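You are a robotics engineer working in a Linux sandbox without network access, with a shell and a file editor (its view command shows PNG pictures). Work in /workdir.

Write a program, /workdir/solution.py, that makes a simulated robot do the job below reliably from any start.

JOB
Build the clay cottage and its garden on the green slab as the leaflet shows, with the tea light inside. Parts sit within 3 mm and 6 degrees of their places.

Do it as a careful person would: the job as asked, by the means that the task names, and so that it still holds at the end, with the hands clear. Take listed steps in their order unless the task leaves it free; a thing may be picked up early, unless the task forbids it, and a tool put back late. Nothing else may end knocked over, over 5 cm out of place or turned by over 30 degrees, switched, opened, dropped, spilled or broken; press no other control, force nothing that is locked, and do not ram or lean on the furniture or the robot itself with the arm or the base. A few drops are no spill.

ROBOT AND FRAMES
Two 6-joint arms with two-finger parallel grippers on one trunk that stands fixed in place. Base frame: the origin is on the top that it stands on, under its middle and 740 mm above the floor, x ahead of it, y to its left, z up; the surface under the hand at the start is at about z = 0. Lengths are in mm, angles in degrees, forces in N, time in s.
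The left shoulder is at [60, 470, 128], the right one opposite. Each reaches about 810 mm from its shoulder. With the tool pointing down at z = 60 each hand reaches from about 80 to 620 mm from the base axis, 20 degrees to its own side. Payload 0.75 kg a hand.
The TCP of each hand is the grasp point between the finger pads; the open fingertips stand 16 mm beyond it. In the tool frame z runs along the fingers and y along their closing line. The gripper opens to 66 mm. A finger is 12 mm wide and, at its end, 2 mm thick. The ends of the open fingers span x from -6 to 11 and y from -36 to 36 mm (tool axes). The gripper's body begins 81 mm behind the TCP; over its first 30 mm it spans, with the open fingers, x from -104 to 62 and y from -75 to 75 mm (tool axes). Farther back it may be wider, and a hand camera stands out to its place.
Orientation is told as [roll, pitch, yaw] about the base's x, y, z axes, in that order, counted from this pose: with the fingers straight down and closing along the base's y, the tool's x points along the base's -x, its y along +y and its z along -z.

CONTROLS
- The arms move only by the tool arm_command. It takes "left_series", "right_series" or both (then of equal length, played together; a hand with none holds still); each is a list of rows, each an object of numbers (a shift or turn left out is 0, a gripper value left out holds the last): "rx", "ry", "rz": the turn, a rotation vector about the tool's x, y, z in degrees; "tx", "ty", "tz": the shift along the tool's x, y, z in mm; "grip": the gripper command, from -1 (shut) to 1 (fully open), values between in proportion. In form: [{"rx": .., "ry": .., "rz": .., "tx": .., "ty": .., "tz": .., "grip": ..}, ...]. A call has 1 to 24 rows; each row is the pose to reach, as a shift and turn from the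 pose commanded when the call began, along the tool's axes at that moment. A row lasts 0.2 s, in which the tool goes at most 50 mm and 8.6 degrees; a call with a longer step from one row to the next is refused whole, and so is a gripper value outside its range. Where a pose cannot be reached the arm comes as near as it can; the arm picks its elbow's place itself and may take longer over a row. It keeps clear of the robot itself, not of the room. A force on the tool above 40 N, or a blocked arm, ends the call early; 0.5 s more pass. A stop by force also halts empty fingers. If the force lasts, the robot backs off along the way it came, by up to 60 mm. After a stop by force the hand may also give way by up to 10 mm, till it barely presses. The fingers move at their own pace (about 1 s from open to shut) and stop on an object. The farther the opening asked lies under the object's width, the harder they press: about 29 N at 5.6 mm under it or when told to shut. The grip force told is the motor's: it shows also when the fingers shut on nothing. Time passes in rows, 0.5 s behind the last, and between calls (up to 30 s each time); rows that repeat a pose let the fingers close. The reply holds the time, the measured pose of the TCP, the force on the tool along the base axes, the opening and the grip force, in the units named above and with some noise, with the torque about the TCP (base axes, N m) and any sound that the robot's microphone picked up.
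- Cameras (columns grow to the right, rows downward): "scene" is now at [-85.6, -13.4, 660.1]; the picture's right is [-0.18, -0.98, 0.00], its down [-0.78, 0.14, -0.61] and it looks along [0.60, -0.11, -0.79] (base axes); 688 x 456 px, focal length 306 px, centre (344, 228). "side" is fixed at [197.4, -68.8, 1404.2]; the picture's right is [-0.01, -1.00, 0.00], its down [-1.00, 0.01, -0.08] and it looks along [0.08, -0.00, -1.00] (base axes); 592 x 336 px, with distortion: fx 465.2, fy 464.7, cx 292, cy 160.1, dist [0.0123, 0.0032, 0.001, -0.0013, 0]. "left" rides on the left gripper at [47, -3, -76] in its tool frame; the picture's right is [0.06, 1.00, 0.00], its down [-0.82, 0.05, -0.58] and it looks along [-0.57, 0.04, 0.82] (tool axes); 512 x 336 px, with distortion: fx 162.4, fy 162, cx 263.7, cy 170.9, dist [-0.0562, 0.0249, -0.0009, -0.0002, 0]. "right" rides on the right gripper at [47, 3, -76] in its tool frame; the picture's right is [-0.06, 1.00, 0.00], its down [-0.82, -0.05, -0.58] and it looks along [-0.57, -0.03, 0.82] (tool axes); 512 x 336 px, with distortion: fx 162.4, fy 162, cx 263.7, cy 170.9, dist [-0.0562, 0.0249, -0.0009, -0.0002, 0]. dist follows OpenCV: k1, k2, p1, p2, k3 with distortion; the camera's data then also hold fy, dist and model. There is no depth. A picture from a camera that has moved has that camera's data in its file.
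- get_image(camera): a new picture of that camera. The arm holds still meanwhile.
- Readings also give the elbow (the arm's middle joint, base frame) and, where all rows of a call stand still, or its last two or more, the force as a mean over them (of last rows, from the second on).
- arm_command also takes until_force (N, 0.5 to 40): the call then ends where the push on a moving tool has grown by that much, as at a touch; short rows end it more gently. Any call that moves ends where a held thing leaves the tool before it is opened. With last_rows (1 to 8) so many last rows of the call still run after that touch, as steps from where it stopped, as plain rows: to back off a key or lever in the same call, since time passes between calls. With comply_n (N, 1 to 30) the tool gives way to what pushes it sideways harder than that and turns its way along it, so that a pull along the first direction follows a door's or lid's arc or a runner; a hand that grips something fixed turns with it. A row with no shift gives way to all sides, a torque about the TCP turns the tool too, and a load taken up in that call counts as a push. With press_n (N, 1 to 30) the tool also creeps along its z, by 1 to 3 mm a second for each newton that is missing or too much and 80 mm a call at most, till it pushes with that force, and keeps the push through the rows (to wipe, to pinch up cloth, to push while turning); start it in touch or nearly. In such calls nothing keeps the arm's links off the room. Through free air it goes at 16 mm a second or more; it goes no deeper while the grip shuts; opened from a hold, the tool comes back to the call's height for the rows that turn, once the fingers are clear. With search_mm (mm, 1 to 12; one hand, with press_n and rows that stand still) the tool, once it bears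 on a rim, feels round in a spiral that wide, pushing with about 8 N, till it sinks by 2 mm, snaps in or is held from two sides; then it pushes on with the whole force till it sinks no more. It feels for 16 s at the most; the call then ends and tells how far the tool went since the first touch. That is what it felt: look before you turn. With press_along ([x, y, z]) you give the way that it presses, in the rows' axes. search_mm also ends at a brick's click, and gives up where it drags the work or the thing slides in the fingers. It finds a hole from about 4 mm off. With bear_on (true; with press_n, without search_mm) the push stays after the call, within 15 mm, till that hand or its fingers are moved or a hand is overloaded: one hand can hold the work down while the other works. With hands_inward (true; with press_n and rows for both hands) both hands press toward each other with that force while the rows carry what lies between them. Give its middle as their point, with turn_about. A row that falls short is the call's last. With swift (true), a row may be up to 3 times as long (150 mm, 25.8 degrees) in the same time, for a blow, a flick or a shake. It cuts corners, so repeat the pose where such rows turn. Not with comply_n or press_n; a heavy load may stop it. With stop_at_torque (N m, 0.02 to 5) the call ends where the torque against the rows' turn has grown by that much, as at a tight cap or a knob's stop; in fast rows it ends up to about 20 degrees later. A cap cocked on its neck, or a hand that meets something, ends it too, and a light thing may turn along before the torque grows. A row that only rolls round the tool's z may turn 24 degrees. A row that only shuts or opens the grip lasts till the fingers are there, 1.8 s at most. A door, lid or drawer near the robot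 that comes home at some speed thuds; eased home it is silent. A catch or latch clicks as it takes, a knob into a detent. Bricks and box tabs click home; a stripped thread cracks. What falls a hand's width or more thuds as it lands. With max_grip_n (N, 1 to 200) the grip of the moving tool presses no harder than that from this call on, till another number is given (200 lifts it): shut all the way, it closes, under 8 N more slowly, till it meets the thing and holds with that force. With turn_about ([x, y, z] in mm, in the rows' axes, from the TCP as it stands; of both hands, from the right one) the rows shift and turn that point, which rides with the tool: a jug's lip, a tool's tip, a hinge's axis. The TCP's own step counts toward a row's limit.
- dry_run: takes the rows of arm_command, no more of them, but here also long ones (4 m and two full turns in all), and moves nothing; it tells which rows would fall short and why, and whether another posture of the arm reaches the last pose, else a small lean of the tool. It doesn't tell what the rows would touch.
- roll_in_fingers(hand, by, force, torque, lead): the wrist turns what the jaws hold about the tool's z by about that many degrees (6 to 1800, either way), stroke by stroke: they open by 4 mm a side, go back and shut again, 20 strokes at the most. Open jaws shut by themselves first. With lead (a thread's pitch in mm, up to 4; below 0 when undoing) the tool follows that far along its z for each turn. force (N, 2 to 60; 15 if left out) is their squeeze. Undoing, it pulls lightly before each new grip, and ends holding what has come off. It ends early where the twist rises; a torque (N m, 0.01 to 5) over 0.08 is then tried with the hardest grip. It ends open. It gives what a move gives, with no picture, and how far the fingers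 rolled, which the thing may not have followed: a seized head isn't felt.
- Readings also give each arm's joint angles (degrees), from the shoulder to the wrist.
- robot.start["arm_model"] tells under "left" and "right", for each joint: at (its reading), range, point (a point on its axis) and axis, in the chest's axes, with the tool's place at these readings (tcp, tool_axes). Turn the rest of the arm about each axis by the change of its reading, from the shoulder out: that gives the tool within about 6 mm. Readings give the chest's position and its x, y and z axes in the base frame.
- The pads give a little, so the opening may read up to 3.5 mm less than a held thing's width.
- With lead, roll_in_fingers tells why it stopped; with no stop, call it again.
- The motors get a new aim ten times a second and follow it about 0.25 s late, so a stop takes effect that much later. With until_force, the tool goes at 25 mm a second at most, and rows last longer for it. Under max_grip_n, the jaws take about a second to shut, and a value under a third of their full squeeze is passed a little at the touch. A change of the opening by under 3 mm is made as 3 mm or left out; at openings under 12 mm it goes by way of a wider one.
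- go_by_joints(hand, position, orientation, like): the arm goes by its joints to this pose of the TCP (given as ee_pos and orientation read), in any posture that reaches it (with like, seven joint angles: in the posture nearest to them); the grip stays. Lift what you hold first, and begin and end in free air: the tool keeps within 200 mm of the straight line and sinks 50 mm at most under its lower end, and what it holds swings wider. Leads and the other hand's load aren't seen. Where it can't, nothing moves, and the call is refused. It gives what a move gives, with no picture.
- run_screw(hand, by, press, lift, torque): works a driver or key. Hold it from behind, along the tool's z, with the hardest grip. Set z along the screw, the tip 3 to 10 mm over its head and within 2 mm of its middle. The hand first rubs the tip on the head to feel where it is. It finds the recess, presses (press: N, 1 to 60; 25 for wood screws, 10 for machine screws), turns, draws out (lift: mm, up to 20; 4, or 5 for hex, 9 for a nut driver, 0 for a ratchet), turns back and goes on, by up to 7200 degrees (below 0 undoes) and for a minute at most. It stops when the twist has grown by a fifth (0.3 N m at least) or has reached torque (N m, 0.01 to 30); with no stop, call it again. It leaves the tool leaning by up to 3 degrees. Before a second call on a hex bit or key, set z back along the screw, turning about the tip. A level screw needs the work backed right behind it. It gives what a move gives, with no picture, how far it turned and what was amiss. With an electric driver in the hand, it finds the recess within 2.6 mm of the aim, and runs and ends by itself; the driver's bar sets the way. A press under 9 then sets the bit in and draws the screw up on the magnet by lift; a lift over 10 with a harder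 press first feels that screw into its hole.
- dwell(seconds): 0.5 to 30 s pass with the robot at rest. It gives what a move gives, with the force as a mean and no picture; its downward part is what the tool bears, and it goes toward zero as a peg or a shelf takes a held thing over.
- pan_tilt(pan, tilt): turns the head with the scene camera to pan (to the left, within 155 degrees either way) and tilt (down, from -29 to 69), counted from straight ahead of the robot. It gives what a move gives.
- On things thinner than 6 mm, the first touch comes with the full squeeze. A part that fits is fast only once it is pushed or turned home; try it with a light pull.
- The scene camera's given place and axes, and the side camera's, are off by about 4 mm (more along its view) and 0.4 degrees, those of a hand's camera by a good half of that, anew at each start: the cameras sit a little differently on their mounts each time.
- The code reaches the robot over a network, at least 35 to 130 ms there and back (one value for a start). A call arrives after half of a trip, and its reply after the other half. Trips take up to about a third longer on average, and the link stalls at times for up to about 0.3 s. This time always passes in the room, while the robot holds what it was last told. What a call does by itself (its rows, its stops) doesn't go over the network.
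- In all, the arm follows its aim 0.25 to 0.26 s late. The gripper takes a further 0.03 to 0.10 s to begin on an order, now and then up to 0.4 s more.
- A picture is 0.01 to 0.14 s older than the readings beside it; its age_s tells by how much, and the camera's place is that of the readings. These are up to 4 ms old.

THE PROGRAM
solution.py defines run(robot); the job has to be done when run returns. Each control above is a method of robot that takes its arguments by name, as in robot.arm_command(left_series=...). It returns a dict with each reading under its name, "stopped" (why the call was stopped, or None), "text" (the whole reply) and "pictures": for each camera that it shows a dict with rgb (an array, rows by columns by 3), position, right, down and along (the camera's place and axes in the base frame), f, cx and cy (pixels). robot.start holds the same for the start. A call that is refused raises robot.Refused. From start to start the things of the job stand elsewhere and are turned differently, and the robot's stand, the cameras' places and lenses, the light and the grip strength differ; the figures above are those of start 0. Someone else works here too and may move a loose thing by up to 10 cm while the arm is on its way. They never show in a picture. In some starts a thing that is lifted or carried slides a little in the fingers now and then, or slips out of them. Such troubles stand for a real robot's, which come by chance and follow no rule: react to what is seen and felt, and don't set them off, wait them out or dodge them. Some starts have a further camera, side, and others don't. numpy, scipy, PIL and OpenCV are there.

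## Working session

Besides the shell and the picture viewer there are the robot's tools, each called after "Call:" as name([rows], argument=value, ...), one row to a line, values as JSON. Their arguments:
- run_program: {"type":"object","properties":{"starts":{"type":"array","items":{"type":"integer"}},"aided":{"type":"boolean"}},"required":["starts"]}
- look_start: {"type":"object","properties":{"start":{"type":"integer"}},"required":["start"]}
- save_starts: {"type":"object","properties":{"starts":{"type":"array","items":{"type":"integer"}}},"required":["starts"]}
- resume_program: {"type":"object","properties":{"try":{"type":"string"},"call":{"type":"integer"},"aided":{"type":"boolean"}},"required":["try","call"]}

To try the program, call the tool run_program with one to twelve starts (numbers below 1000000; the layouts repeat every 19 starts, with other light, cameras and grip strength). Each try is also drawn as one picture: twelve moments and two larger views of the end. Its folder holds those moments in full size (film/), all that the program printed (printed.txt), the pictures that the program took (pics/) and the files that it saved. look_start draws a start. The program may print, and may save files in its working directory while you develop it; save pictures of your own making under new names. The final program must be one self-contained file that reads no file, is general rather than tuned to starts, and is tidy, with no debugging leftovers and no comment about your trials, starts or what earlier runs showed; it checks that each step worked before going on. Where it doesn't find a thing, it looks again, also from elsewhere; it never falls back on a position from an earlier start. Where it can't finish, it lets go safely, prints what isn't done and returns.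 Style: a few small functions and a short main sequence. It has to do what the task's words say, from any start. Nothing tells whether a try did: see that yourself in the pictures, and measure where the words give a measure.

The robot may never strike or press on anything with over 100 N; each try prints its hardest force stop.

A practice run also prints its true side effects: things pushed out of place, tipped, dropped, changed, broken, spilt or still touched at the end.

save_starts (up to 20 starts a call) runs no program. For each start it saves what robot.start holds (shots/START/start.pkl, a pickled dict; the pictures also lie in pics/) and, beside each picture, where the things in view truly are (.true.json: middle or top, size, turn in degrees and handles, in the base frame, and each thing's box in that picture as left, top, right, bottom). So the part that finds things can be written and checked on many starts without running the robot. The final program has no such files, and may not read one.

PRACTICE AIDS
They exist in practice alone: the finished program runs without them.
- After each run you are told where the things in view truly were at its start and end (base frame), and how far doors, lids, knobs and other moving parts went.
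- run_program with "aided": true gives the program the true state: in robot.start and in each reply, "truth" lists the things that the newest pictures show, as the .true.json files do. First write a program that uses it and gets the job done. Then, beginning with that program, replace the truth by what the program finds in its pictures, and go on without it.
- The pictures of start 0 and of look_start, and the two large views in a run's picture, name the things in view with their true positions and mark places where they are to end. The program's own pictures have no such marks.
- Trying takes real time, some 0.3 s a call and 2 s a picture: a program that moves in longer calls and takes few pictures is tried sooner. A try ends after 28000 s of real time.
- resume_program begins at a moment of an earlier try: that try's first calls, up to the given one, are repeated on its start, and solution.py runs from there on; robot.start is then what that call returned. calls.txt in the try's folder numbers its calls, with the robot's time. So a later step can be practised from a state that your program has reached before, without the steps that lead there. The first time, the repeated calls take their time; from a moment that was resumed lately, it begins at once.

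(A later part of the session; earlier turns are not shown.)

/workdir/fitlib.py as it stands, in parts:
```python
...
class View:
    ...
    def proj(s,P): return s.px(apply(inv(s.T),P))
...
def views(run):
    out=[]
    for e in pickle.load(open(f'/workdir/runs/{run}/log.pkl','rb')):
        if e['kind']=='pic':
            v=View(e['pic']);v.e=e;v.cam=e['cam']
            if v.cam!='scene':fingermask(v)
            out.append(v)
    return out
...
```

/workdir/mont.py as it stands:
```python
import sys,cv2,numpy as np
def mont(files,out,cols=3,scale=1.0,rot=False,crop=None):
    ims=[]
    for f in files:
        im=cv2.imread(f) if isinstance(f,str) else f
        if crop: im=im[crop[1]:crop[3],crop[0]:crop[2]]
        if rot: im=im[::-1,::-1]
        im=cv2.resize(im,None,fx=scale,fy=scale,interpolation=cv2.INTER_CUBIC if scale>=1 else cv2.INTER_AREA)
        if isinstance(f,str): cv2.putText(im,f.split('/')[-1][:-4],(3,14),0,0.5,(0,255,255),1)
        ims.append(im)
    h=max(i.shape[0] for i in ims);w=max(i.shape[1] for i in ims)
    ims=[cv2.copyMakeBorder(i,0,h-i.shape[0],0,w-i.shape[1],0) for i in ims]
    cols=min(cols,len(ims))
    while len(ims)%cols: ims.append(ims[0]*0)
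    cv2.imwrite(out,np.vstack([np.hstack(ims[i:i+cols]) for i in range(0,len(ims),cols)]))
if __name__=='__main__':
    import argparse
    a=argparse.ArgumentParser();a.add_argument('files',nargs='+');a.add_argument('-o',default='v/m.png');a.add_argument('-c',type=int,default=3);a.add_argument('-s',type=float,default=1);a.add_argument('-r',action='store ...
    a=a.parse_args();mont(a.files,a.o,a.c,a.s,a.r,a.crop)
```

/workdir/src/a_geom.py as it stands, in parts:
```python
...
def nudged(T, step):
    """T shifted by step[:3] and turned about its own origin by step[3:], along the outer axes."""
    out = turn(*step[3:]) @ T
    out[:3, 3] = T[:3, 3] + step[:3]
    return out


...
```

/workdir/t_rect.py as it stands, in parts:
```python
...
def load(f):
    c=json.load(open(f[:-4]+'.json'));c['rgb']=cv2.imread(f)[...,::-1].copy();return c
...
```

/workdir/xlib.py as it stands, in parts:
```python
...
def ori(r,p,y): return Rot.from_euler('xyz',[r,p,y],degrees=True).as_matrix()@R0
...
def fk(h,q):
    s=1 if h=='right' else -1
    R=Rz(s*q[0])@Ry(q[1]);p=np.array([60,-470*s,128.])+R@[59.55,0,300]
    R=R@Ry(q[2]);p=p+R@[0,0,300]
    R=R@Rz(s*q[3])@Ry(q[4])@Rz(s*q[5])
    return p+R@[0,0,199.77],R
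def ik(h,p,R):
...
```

View /workdir/v/a.png

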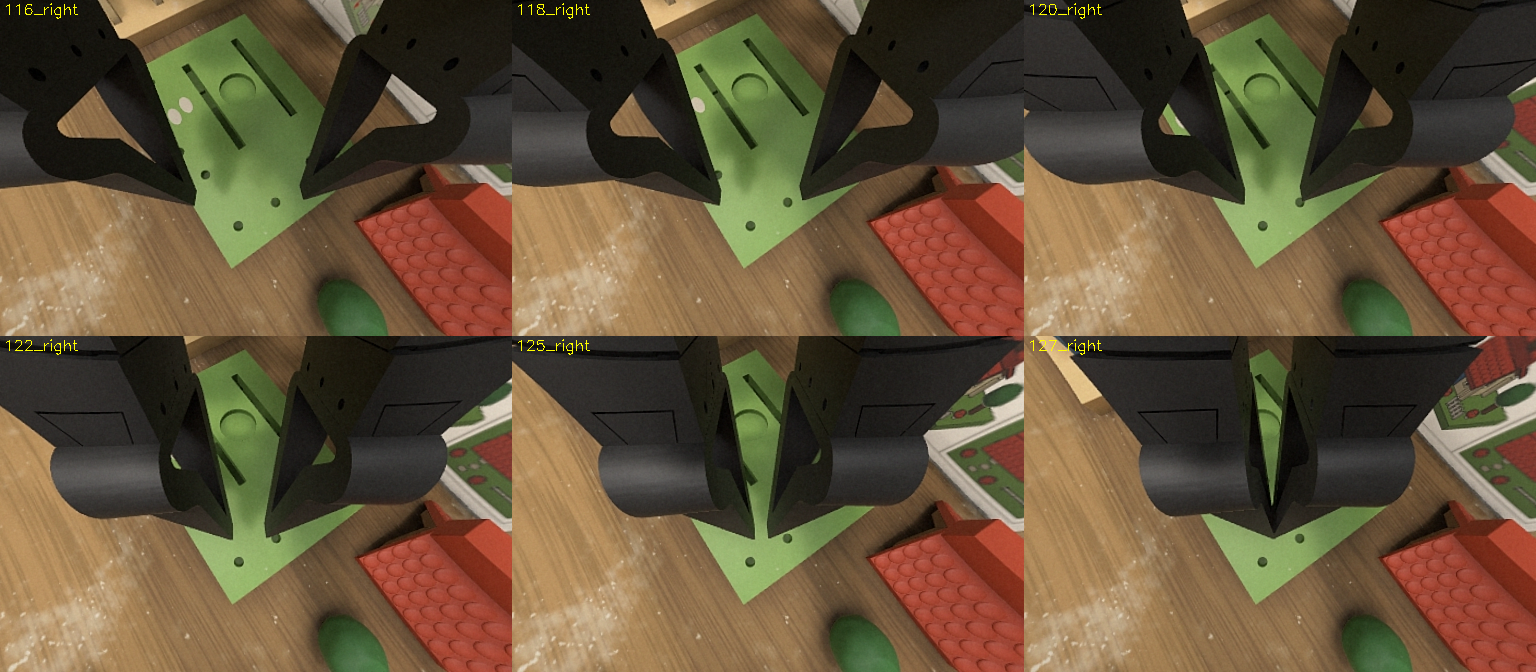

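View /workdir/v/b.png

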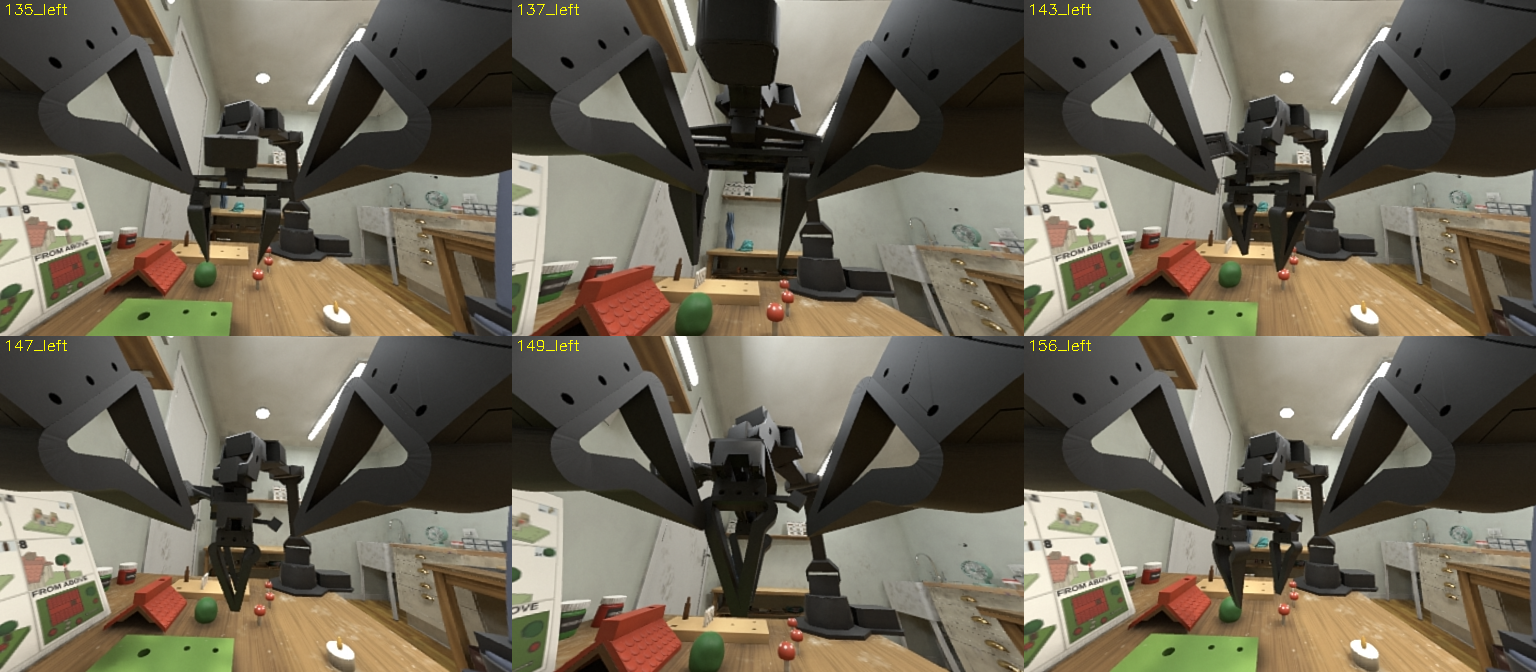

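```bash
cd /workdir && cat plot.py t5.py t3.py t4.py; cat > t6.py <<'E'
from xlib import *
np.set_printoptions(precision=2,suppress=True,linewidth=220)
L=[e for e in pickle.load(open('runs/006_start1/log.pkl','rb')) if e['kind']=='q']
h='left'
for e in L[:52]:
    p,R=fk(h,e['q'][h]);o=e['o'];pm=np.array(o[h+'_ee_pos']);Rm=ori(*o[h+'_orientation'])
    q=ik(h,pm,Rm)
    print(e['q'][h]-q,p-pm,Rot.from_matrix(R@Rm.T).as_rotvec(degrees=True))
print(o['text'])
E
python t6.py
```

```text
import cv2,numpy as np
COL=[(200,0,0),(0,0,220),(0,150,0),(0,130,220),(160,0,160),(120,120,0),(0,0,0)]
def plot(series,title='',w=330,h=250,line=True):
    im=np.full((h,w,3),255,np.uint8);X=np.concatenate([s[0] for s in series]);Y=np.concatenate([s[1] for s in series])
    x0,x1,y0,y1=X.min(),X.max()+1e-9,Y.min(),Y.max()+1e-9
    f=lambda x,y:(int(35+(x-x0)/(x1-x0)*(w-45)),int(h-15-(y-y0)/(y1-y0)*(h-30)))
    st=10**np.floor(np.log10((y1-y0)/2.5));st*=2 if (y1-y0)/st>12 else 1
    for y in np.arange(np.ceil(y0/st)*st,y1,st):
        cv2.line(im,f(x0,y),f(x1,y),(220,220,220));cv2.putText(im,'%.3g'%round(y,6),(0,f(x0,y)[1]+3),0,.33,(0,0,0))
    cv2.putText(im,'%.3g'%x0,(30,h-2),0,.33,(0,0,0));cv2.putText(im,'%.3g'%x1,(w-35,h-2),0,.33,(0,0,0));cv2.putText(im,title,(60,11),0,.4,(0,0,0))
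    for i,s in enumerate(series):
        p=[f(a,b) for a,b in zip(s[0],s[1])];c=COL[i%7]
        for a in p: cv2.circle(im,a,2,c,-1)
        if (s[2] if len(s)>2 else line): cv2.polylines(im,[np.array(p)],False,c)
    return im
from xlib import *
np.set_printoptions(precision=2)
for r,h in (('006_start1','right'),):
    L=[e for e in pickle.load(open(f'runs/{r}/log.pkl','rb')) if e['kind']=='q']
    pq=0
    for e in L[:62]:
        o=e['o'];q=ik(h,o[h+'_ee_pos'],ori(*o[h+'_orientation']));p,R=fk(h,e['q'][h]);B=Rz(q[0]*(1 if h=='right' else -1))
        print(e['tag'][0],' '.join('%5.2f'%x for x in q-pq),'|',' '.join('%5.2f'%x for x in e['q'][h]-q),'|',' '.join('%4.1f'%x for x in B.T@(p-o[h+'_ee_pos'])),'|',' '.join('%4.1f'%x for x in B.T@o[h+'_contact_force']));pq=q
from models import *
import xlib
from scipy.optimize import least_squares
VL,PL=pickle.load(open('v/left.pkl','rb'));VR,PR=pickle.load(open('v/right.pkl','rb'))
th=left_things(P)
ex=[v for v in views('004_start1') if v.cam=='left'][11:]
for v in ex: coarse(v,th);fitcam(v,th)
for v in VL:
    v.c=ex[0].c;v.f=ex[0].f;fitcam(v,th,(2,1,1))
VL+=ex
pickle.dump(VL,open('v/left2.pkl','wb'))
def chain(h,q):
    s=1 if h=='right' else -1
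    F=[shift(60,-470*s,128)@turn(z=s*q[0])];F.append(F[-1]@turn(y=q[1]));F.append(F[-1]@shift(59.55,0,300)@turn(y=q[2]))
    F.append(F[-1]@shift(z=200)@turn(z=s*q[3]));F.append(F[-1]@shift(z=100)@turn(y=q[4]));F.append(F[-1]@turn(z=s*q[5])@shift(z=199.77))
    return F
def grav(h,q):
    s=1 if h=='right' else -1
    F=chain(h,q);ax=[s*F[0][:3,2],F[1][:3,1],F[2][:3,1],s*F[3][:3,2],F[4][:3,1],s*F[5][:3,2]]
    ms=[(1,.79,[20,0,200]),(2,.32,[0,0,105]),(3,.41,[0,0,50]),(4,.12,[0,0,45]),(5,.65,[-10,0,-100])]
    return np.array([sum(m*9.81e-3*np.cross(apply(F[l],c)-F[j][:3,3],-UP)@ax[j] for l,m,c in ms if l>=j) for j in range(6)])
for h,V in (('left',VL),('right',VR)):
    E=[]
    for v in V:
        o=v.e['o'];T=np.eye(4);T[:3,:3]=xlib.ori(*o[h+'_orientation']);T[:3,3]=o[h+'_ee_pos'];E.append(inv(T)@v.T0)
    M=nudged(E[0],np.mean([gap(E[0],e) for e in E],0));print(M.round(4).tolist(),np.std([gap(M,e) for e in E],0))
    Q=[]
    for v in V:
        T=v.T0@inv(M);Q.append(xlib.ik(h,T[:3,3],T[:3,:3]))
    G=[grav(h,q) for q in Q]
    for name in ('offs','offs+flex','offs+flex+play'):
        def res(x,raw=False):
            r=np.array([gap(chain(h,q+x[:6]+('flex' in name)*x[12:18]*g+('play' in name)*x[18:24]*np.tanh(g/.03))[-1]@nudged(M,x[6:12]),v.T) for q,g,v in zip(Q,G,V)])
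            if raw:return r
            return np.r_[(r/[.2,.2,.2,.1,.1,.1]).ravel(),x/np.r_[[2]*6,[2]*3,[.25]*3,[1]*12]]
        s=least_squares(res,np.zeros(24),loss='soft_l1');r=res(s.x,True)
        print(h,name,s.x.reshape(4,6),'rms',r.std(0))
    print(np.c_[r,G,Q].round(2))
from models import *
import xlib
from scipy.optimize import least_squares
np.set_printoptions(precision=2)
VL=pickle.load(open('v/left2.pkl','rb'));VR,PR=pickle.load(open('v/right.pkl','rb'))
src=open('t3.py').read();exec(src[src.index('def chain'):src.index("for h,V in")])
def chain2(h,q,x):
    s=1 if h=='right' else -1
    return nudged(shift(60,-470*s,128),np.r_[x[0:5],0])@turn(z=s*q[0])@turn(y=q[1])@shift(59.55,x[5],300+x[6])@turn(y=q[2])@shift(z=300+x[7])@turn(z=s*q[3])@turn(y=q[4])@turn(z=s*q[5])@shift(z=199.77)
for h,V in (('left',VL),('right',VR)):
    E=[]
    for v in V:
        o=v.e['o'];T=np.eye(4);T[:3,:3]=xlib.ori(*o[h+'_orientation']);T[:3,3]=o[h+'_ee_pos'];E.append(inv(T)@v.T0)
    M=nudged(E[0],np.median([gap(E[0],e) for e in E],0));print(M[:3,3])
    if h=='left': print(np.array([gap(M,e) for e in E])[:,:3].T)
    Q=[]
    for v in V:
        T=v.T0@inv(M);Q.append(xlib.ik(h,T[:3,3],T[:3,:3]))
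    G=[grav(h,q) for q in Q]
    for name in ('flex base','flex base tilt','flex link','flex base link','flex base play','base'):
        mk=np.r_[[1]*12,['flex' in name]*6,['play' in name]*6,['base' in name]*3,['tilt' in name]*2,['link' in name]*3]
        def res(x,raw=False):
            y=x*mk
            r=np.array([gap(chain2(h,q+y[:6]+y[12:18]*g+y[18:24]*np.tanh(g/.03),y[24:])@nudged(M,y[6:12]),v.T) for q,g,v in zip(Q,G,V)])
            if raw:return r
            return np.r_[(r/[.2,.2,.2,.1,.1,.1]).ravel(),x/np.r_[[2]*6,[2]*3,[.25]*3,[1]*12,[5]*3,[1]*2,[3]*3]]
        s=least_squares(res,np.zeros(32),loss='soft_l1');r=res(s.x,True)
        print(h,name,'\n',s.x[:6],s.x[6:12],s.x[12:][mk[12:]>0],'\n   rms',r.std(0),s.cost)
[ 0.11 -1.13 -0.14 -0.51 -0.43  0.12] [ 0.97 -0.04 10.96] [-0.97 -1.49 -0.05]
[ 0.11 -0.94 -0.07 -0.14 -0.15  0.15] [-0.57 -0.09  8.56] [-0.82 -0.84  0.02]
[ 0.15 -0.78  0.03 -0.06  0.01  0.25] [-1.51  0.06  6.37] [-0.57 -0.47  0.08]
[ 0.13 -0.61  0.09  0.04  0.12  0.29] [-1.86  0.22  4.48] [-0.39 -0.17  0.14]
[ 0.21 -0.49 -0.18 -0.17  0.19  0.45] [-1.22 -0.51  5.09] [-0.35 -0.34  0.2 ]
[ 0.21 -0.3  -0.14 -0.19  0.27  0.26] [-1.28 -0.24  3.11] [-0.06 -0.19  0.03]
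[ 0.22 -0.14 -0.04 -0.14  0.23  0.16] [-1.55 -0.36  1.13] [ 0.1  -0.03 -0.08]
[ 0.22 -0.05 -0.02 -0.13 -0.05  0.26] [-0.92 -1.07  0.56] [-0.05 -0.12  0.02]
[ 0.23  0.11  0.05 -0.01  0.05  0.23] [-1.6  -1.07 -1.3 ] [ 0.12  0.18 -0.02]
[ 0.24  0.28 -0.01 -0.03  0.17  0.33] [-1.58 -1.07 -2.46] [0.28 0.34 0.08]
[ 0.14  0.38 -0.24  0.03  0.22  0.21] [-0.57 -1.26 -1.91] [0.21 0.31 0.07]
[ 0.19  0.55 -0.19  0.    0.33  0.37] [-1.06 -1.14 -3.76] [0.45 0.54 0.17]
[ 0.24  0.71 -0.16 -0.29  0.26  0.45] [-0.57 -1.02 -5.21] [0.72 0.41 0.15]
[ 0.18  0.47 -0.06 -0.13  0.03  0.32] [-0.47 -1.08 -3.54] [0.36 0.26 0.11]
[ 0.14  0.63 -0.   -0.02  0.14  0.33] [-0.78 -0.75 -5.37] [0.54 0.56 0.18]
[ 0.19  0.7  -0.01 -0.12  0.21  0.04] [-1.  -0.7 -5.9] [ 0.75  0.51 -0.17]
[ 0.14  0.61  0.09 -0.04  0.23  0.14] [-1.22 -0.15 -5.82] [ 0.7   0.61 -0.01]
[ 0.1   0.5   0.26 -0.01 -0.    0.09] [-1.05  0.01 -5.74] [ 0.56  0.51 -0.01]
[ 0.09  0.57  0.28 -0.21  0.13  0.16] [-0.88  0.88 -6.54] [0.86 0.52 0.03]
[ 0.15  0.53  0.35 -0.13 -0.07  0.28] [-1.22  0.15 -6.45] [0.66 0.49 0.1 ]
[ 0.18  0.46  0.39 -0.04 -0.2   0.36] [-1.46 -0.37 -5.94] [0.46 0.46 0.17]
[ 0.09  0.61  0.05 -0.04  0.02  0.37] [-0.41 -0.48 -5.34] [0.48 0.48 0.26]
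[ 0.14  0.39  0.19 -0.18 -0.08  0.17] [-0.66 -0.09 -4.32] [ 0.48  0.23 -0.  ]
[ 0.05  0.52  0.22  0.07 -0.   -0.02] [-0.92  0.11 -5.6 ] [ 0.52  0.53 -0.05]
[ 0.07  0.58  0.11 -0.15  0.08  0.08] [-0.39  0.32 -5.48] [ 0.68  0.4  -0.02]
[ 0.1   0.4   0.27 -0.07 -0.16  0.17] [-0.75 -0.07 -4.74] [0.41 0.3  0.05]
[ 0.04  0.18  0.16 -0.15 -0.37  0.04] [ 0.51 -0.38 -2.18] [ 0.07 -0.12 -0.02]
[ 0.01  0.02  0.08 -0.23 -0.45 -0.05] [ 1.28 -0.49 -0.3 ] [-0.12 -0.41 -0.09]
[-0.04 -0.14  0.03 -0.   -0.58 -0.18] [ 1.44 -1.09  1.38] [-0.49 -0.48 -0.13]
[-0.1  -0.23 -0.2  -0.08 -0.08 -0.29] [ 1.49 -0.08  3.16] [-0.3  -0.45 -0.2 ]
[-0.14 -0.35 -0.32 -0.16 -0.17 -0.39] [ 2.44 -0.27  4.96] [-0.49 -0.74 -0.27]
[ 0.03 -0.5  -0.41 -0.32 -0.18  0.33] [ 1.98 -1.05  6.65] [-0.66 -0.89  0.24]
[ 0.02 -0.69 -0.25 -0.22 -0.17  0.3 ] [ 1.22 -0.62  7.36] [-0.74 -0.84  0.23]
[-0.05 -0.78 -0.38 -0.19 -0.18  0.12] [ 1.95 -0.69  8.86] [-0.92 -1.    0.13]
[-0.1  -0.88 -0.45 -0.18 -0.24  0.07] [ 2.48 -0.75 10.18] [-1.09 -1.15  0.14]
[ 0.03 -0.95 -0.22 -0.31 -0.33  0.16] [ 1.5 -0.6  9.5] [-0.96 -1.19  0.07]
[ 0.03 -0.92 -0.31 -0.32 -0.41  0.17] [ 1.92 -1.05  9.83] [-1.05 -1.28  0.08]
[ 0.05 -0.78 -0.25 -0.43 -0.03  0.13] [1.13 0.22 8.06] [-0.54 -1.    0.02]
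[-0.03 -0.89 -0.3  -0.4  -0.11 -0.05] [1.73 0.28 9.29] [-0.71 -1.15 -0.08]
[-0.06 -0.93 -0.46 -0.37 -0.04 -0.19] [ 2.14  0.16 10.54] [-0.8  -1.25 -0.17]
[-0.06 -0.96 -0.46 -0.39 -0.22 -0.18] [ 2.53 -0.26 11.09] [-0.96 -1.41 -0.16]
[-0.06 -0.8  -0.55 -0.01 -0.01 -0.23] [ 1.42 -0.87 10.14] [-0.99 -0.95 -0.16]
[-0.15 -0.9  -0.42  0.03 -0.18 -0.43] [ 1.8  -0.37 10.3 ] [-1.07 -1.05 -0.26]
[ 0.05 -0.8  -0.5  -0.13 -0.12 -0.27] [ 1.08 -1.27  9.96] [-0.94 -1.09 -0.32]
[ 0.01 -0.82 -0.34 -0.29 -0.28  0.23] [ 1.65 -0.56  9.33] [-0.95 -1.12  0.18]
[-0.04 -0.91 -0.46 -0.3  -0.31  0.2 ] [ 2.22 -0.64 10.81] [-1.11 -1.28  0.19]
[-0.12 -0.88 -0.49  0.13 -0.22 -0.07] [ 1.58 -0.91 10.69] [-1.27 -0.96  0.07]
[-0.13 -0.74 -0.46 -0.2  -0.12 -0.05] [2.24 0.12 9.28] [-0.86 -1.03  0.07]
[-0.11 -0.91 -0.48 -0.23 -0.16 -0.02] [ 2.19  0.06 10.87] [-1.01 -1.2   0.07]
[-0.21 -0.97 -0.56 -0.08 -0.15 -0.27] [ 2.53  0.21 11.86] [-1.15 -1.22 -0.05]
[-0.14 -0.7  -0.55 -0.16  0.16 -0.19] [1.77 0.56 9.26] [-0.68 -0.89 -0.05]
[ 0.29  0.77  0.02 -0.03  0.43  0.13] [-2.38 -0.8  -6.84] [ 0.91  0.8  -0.17]
t: 45.6
left_ee_pos: [370.7, 111.5, 174.6]
left_orientation: [-0.2, -16.2, -49.4]
left_contact_force: [0.4, 0.1, 1.5]
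left_ft_torque: [-0.11, -0.14, -0.01]
left_gripper_width: 65.9
left_gripper_force: 0.2
left_joint angles: [48.9, 12.2, 0.0, 85.9, 0.4, 65.8, -0.7]
left_elbow: [140.1, 378.0, 408.9]
right_ee_pos: [299.5, -200.3, 174.4]
right_orientation: [0.1, -11.0, 49.9]
right_contact_force: [1.0, 1.3, 2.0]
right_ft_torque: [0.06, -0.12, 0.01]
right_gripper_width: 65.9
right_gripper_force: 0.1
right_joint angles: [48.2, -5.8, 0.0, 107.7, 0.4, 67.1, -1.8]
right_elbow: [79.0, -447.9, 431.9]
left joints allow a turn about the tool's z of: [170.0, -170.0]
right joints allow a turn about the tool's z of: [170.0, -170.0]
chest position: [0.0, -0.0, 128.1]
chest axes: [[1.0, 0.0, 0.0], [0.0, 1.0, 0.0], [0.0, 0.0, 1.0]]
head pan, tilt: [-20.8, 63.9]
```

```bash
cd /workdir && python t4.py | grep -A2 -E "base tilt" ; python - <<'E'
import cv2,numpy as np
ims=[]
for n in (116,122):
    im=cv2.imread(f'runs/006_start1/pics/{n}_right.png').astype(float)
    im=(255*(im/255)**.5).astype(np.uint8)[100:336,0:280]
    im=cv2.resize(im,None,fx=3,fy=3,interpolation=cv2.INTER_CUBIC)
    for x in range(0,280,20):
        im[::6,x*3+1]=(0,255,255);cv2.putText(im,str(x),(x*3,10),0,.4,(0,0,255))
    for y in range(100,336,20):
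        im[(y-100)*3+1,::6]=(0,255,255);cv2.putText(im,str(y),(0,(y-100)*3),0,.4,(0,0,255))
    ims.append(im)
cv2.imwrite('v/a.png',np.hstack(ims))
E
```

```text
left flex base tilt 
 [ 0.78  0.15 -0.37 -2.64  1.38  0.57] [ 2.85 -3.08 -2.3   0.08 -0.24  0.01] [ 0.   -0.01  0.04  0.1   0.04  0.03  3.75 -2.1   1.31  0.26  0.13] 
   rms [0.34 0.16 0.17 0.05 0.11 0.05] 59.35921908711795
--
right flex base tilt 
 [-0.19 -0.23 -0.33  0.49 -0.24  0.82] [-1.63  0.34 -1.67  0.14  0.01  0.01] [-0.   -0.02  0.04 -0.03 -0.09 -0.01 -1.74  0.94  0.09 -0.13  0.44] 
   rms [0.31 0.37 0.13 0.06 0.09 0.1 ] 38.191168191127716
```

View /workdir/v/a.png

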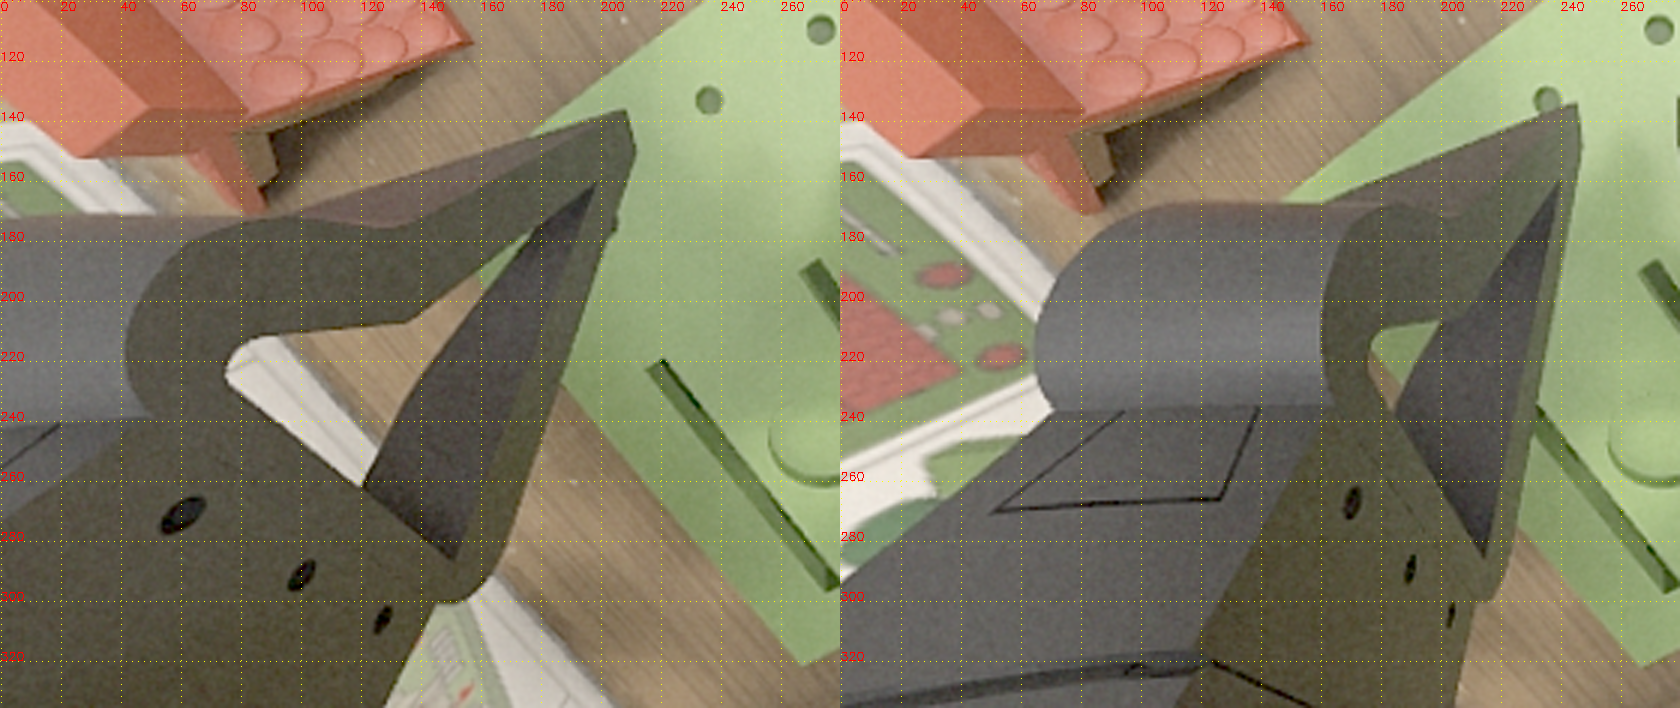

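```bash
cd /workdir && cat > t7.py <<'E'
from fitlib import *
from scipy.optimize import least_squares
V=[v for v in views('006_start1') if v.cam=='right']
M=np.eye(4);M[:3]=[[-.0599,-.817,-.5735,47.6],[.9982,-.0485,-.0352,2.2],[.001,-.5746,.8184,-75.9]]
M=nudged(M,np.array([-1.63,.34,-1.67,.14,0,0]))
print([v.e['o']['right_gripper_width'] for v in V])
v=V[0];v.T=M;w=[V[i].e['o']['right_gripper_width'] for i in (0,3)]
for n,a,b in [('tip+',(208,136),(245,134)),('tip-',(211,150),(246.3,148)),('apex',(197.5,160),(239,159.5)),('hole-',(152,286),(214.5,285)),('knee',(135,206.5),(200,207)),('hole+',(74.5,223),(176,218)),('bulge',(41.5,218),(160,210)),('btop',(95,172.5),(185,168)),('b-',(150,301),(214,300)),('s1',(61,271),(170.5,267)),('s2',(100,291.5),(190,289)),('s3',(127.5,306),(203.5,305)),('oknee',(130,175),(203,171.5))]:
    s=least_squares(lambda p:(v.proj(p-np.array([[0,w[0]/2,0],[0,w[1]/2,0]]))-[a,b]).ravel(),[0,0,-20.]);print(n,s.x,s.fun)
E
python t7.py; python mont.py runs/006_start1/pics/{135,147,160}_left.png -c 3 -r -s 4 --crop 205 50 340 250 -o v/a.png; python - <<'E'
import cv2,numpy as np
im=cv2.imread('/workdir/v/a.png');cv2.imwrite('/workdir/v/a.png',(255*(im/255)**.6).astype(np.uint8))
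E
```

```text
[65.9, 50.0, 35.1, 20.0, 8.1, 0.0]
tip+ [ 8.41 -1.11 15.59] [ 0.01  0.12 -0.01 -0.11]
tip- [-0.94 -1.37 15.1 ] [-0.   -0.03  0.    0.03]
apex [ 1.82 -3.45 -2.49] [ 0.04  0.83 -0.04 -0.82]
hole- [-18.24  -8.61 -55.33] [-0.   -0.25  0.    0.25]
knee [  7.13 -10.88 -40.89] [ 0.04  1.23 -0.04 -1.19]
hole+ [ 19.27  -7.64 -55.93] [-0.05 -0.96  0.02  0.93]
bulge [ 23.84  -8.11 -57.85] [-0.1  -1.68  0.04  1.66]
btop [ 25.83  -7.23 -46.38] [-0.   -0.08  0.    0.07]
b- [-21.21  -8.63 -58.88] [-0.   -0.18  0.    0.18]
s1 [ 12.3   -8.57 -62.58] [-0.   -0.02  0.    0.02]
s2 [  0.73  -8.31 -62.73] [-0.01 -0.19  0.    0.2 ]
s3 [-11.68  -8.48 -62.64] [ 0.01  0.17 -0.   -0.17]
oknee [ 19.65  -6.85 -39.15] [-0.   -0.04  0.    0.04]
```

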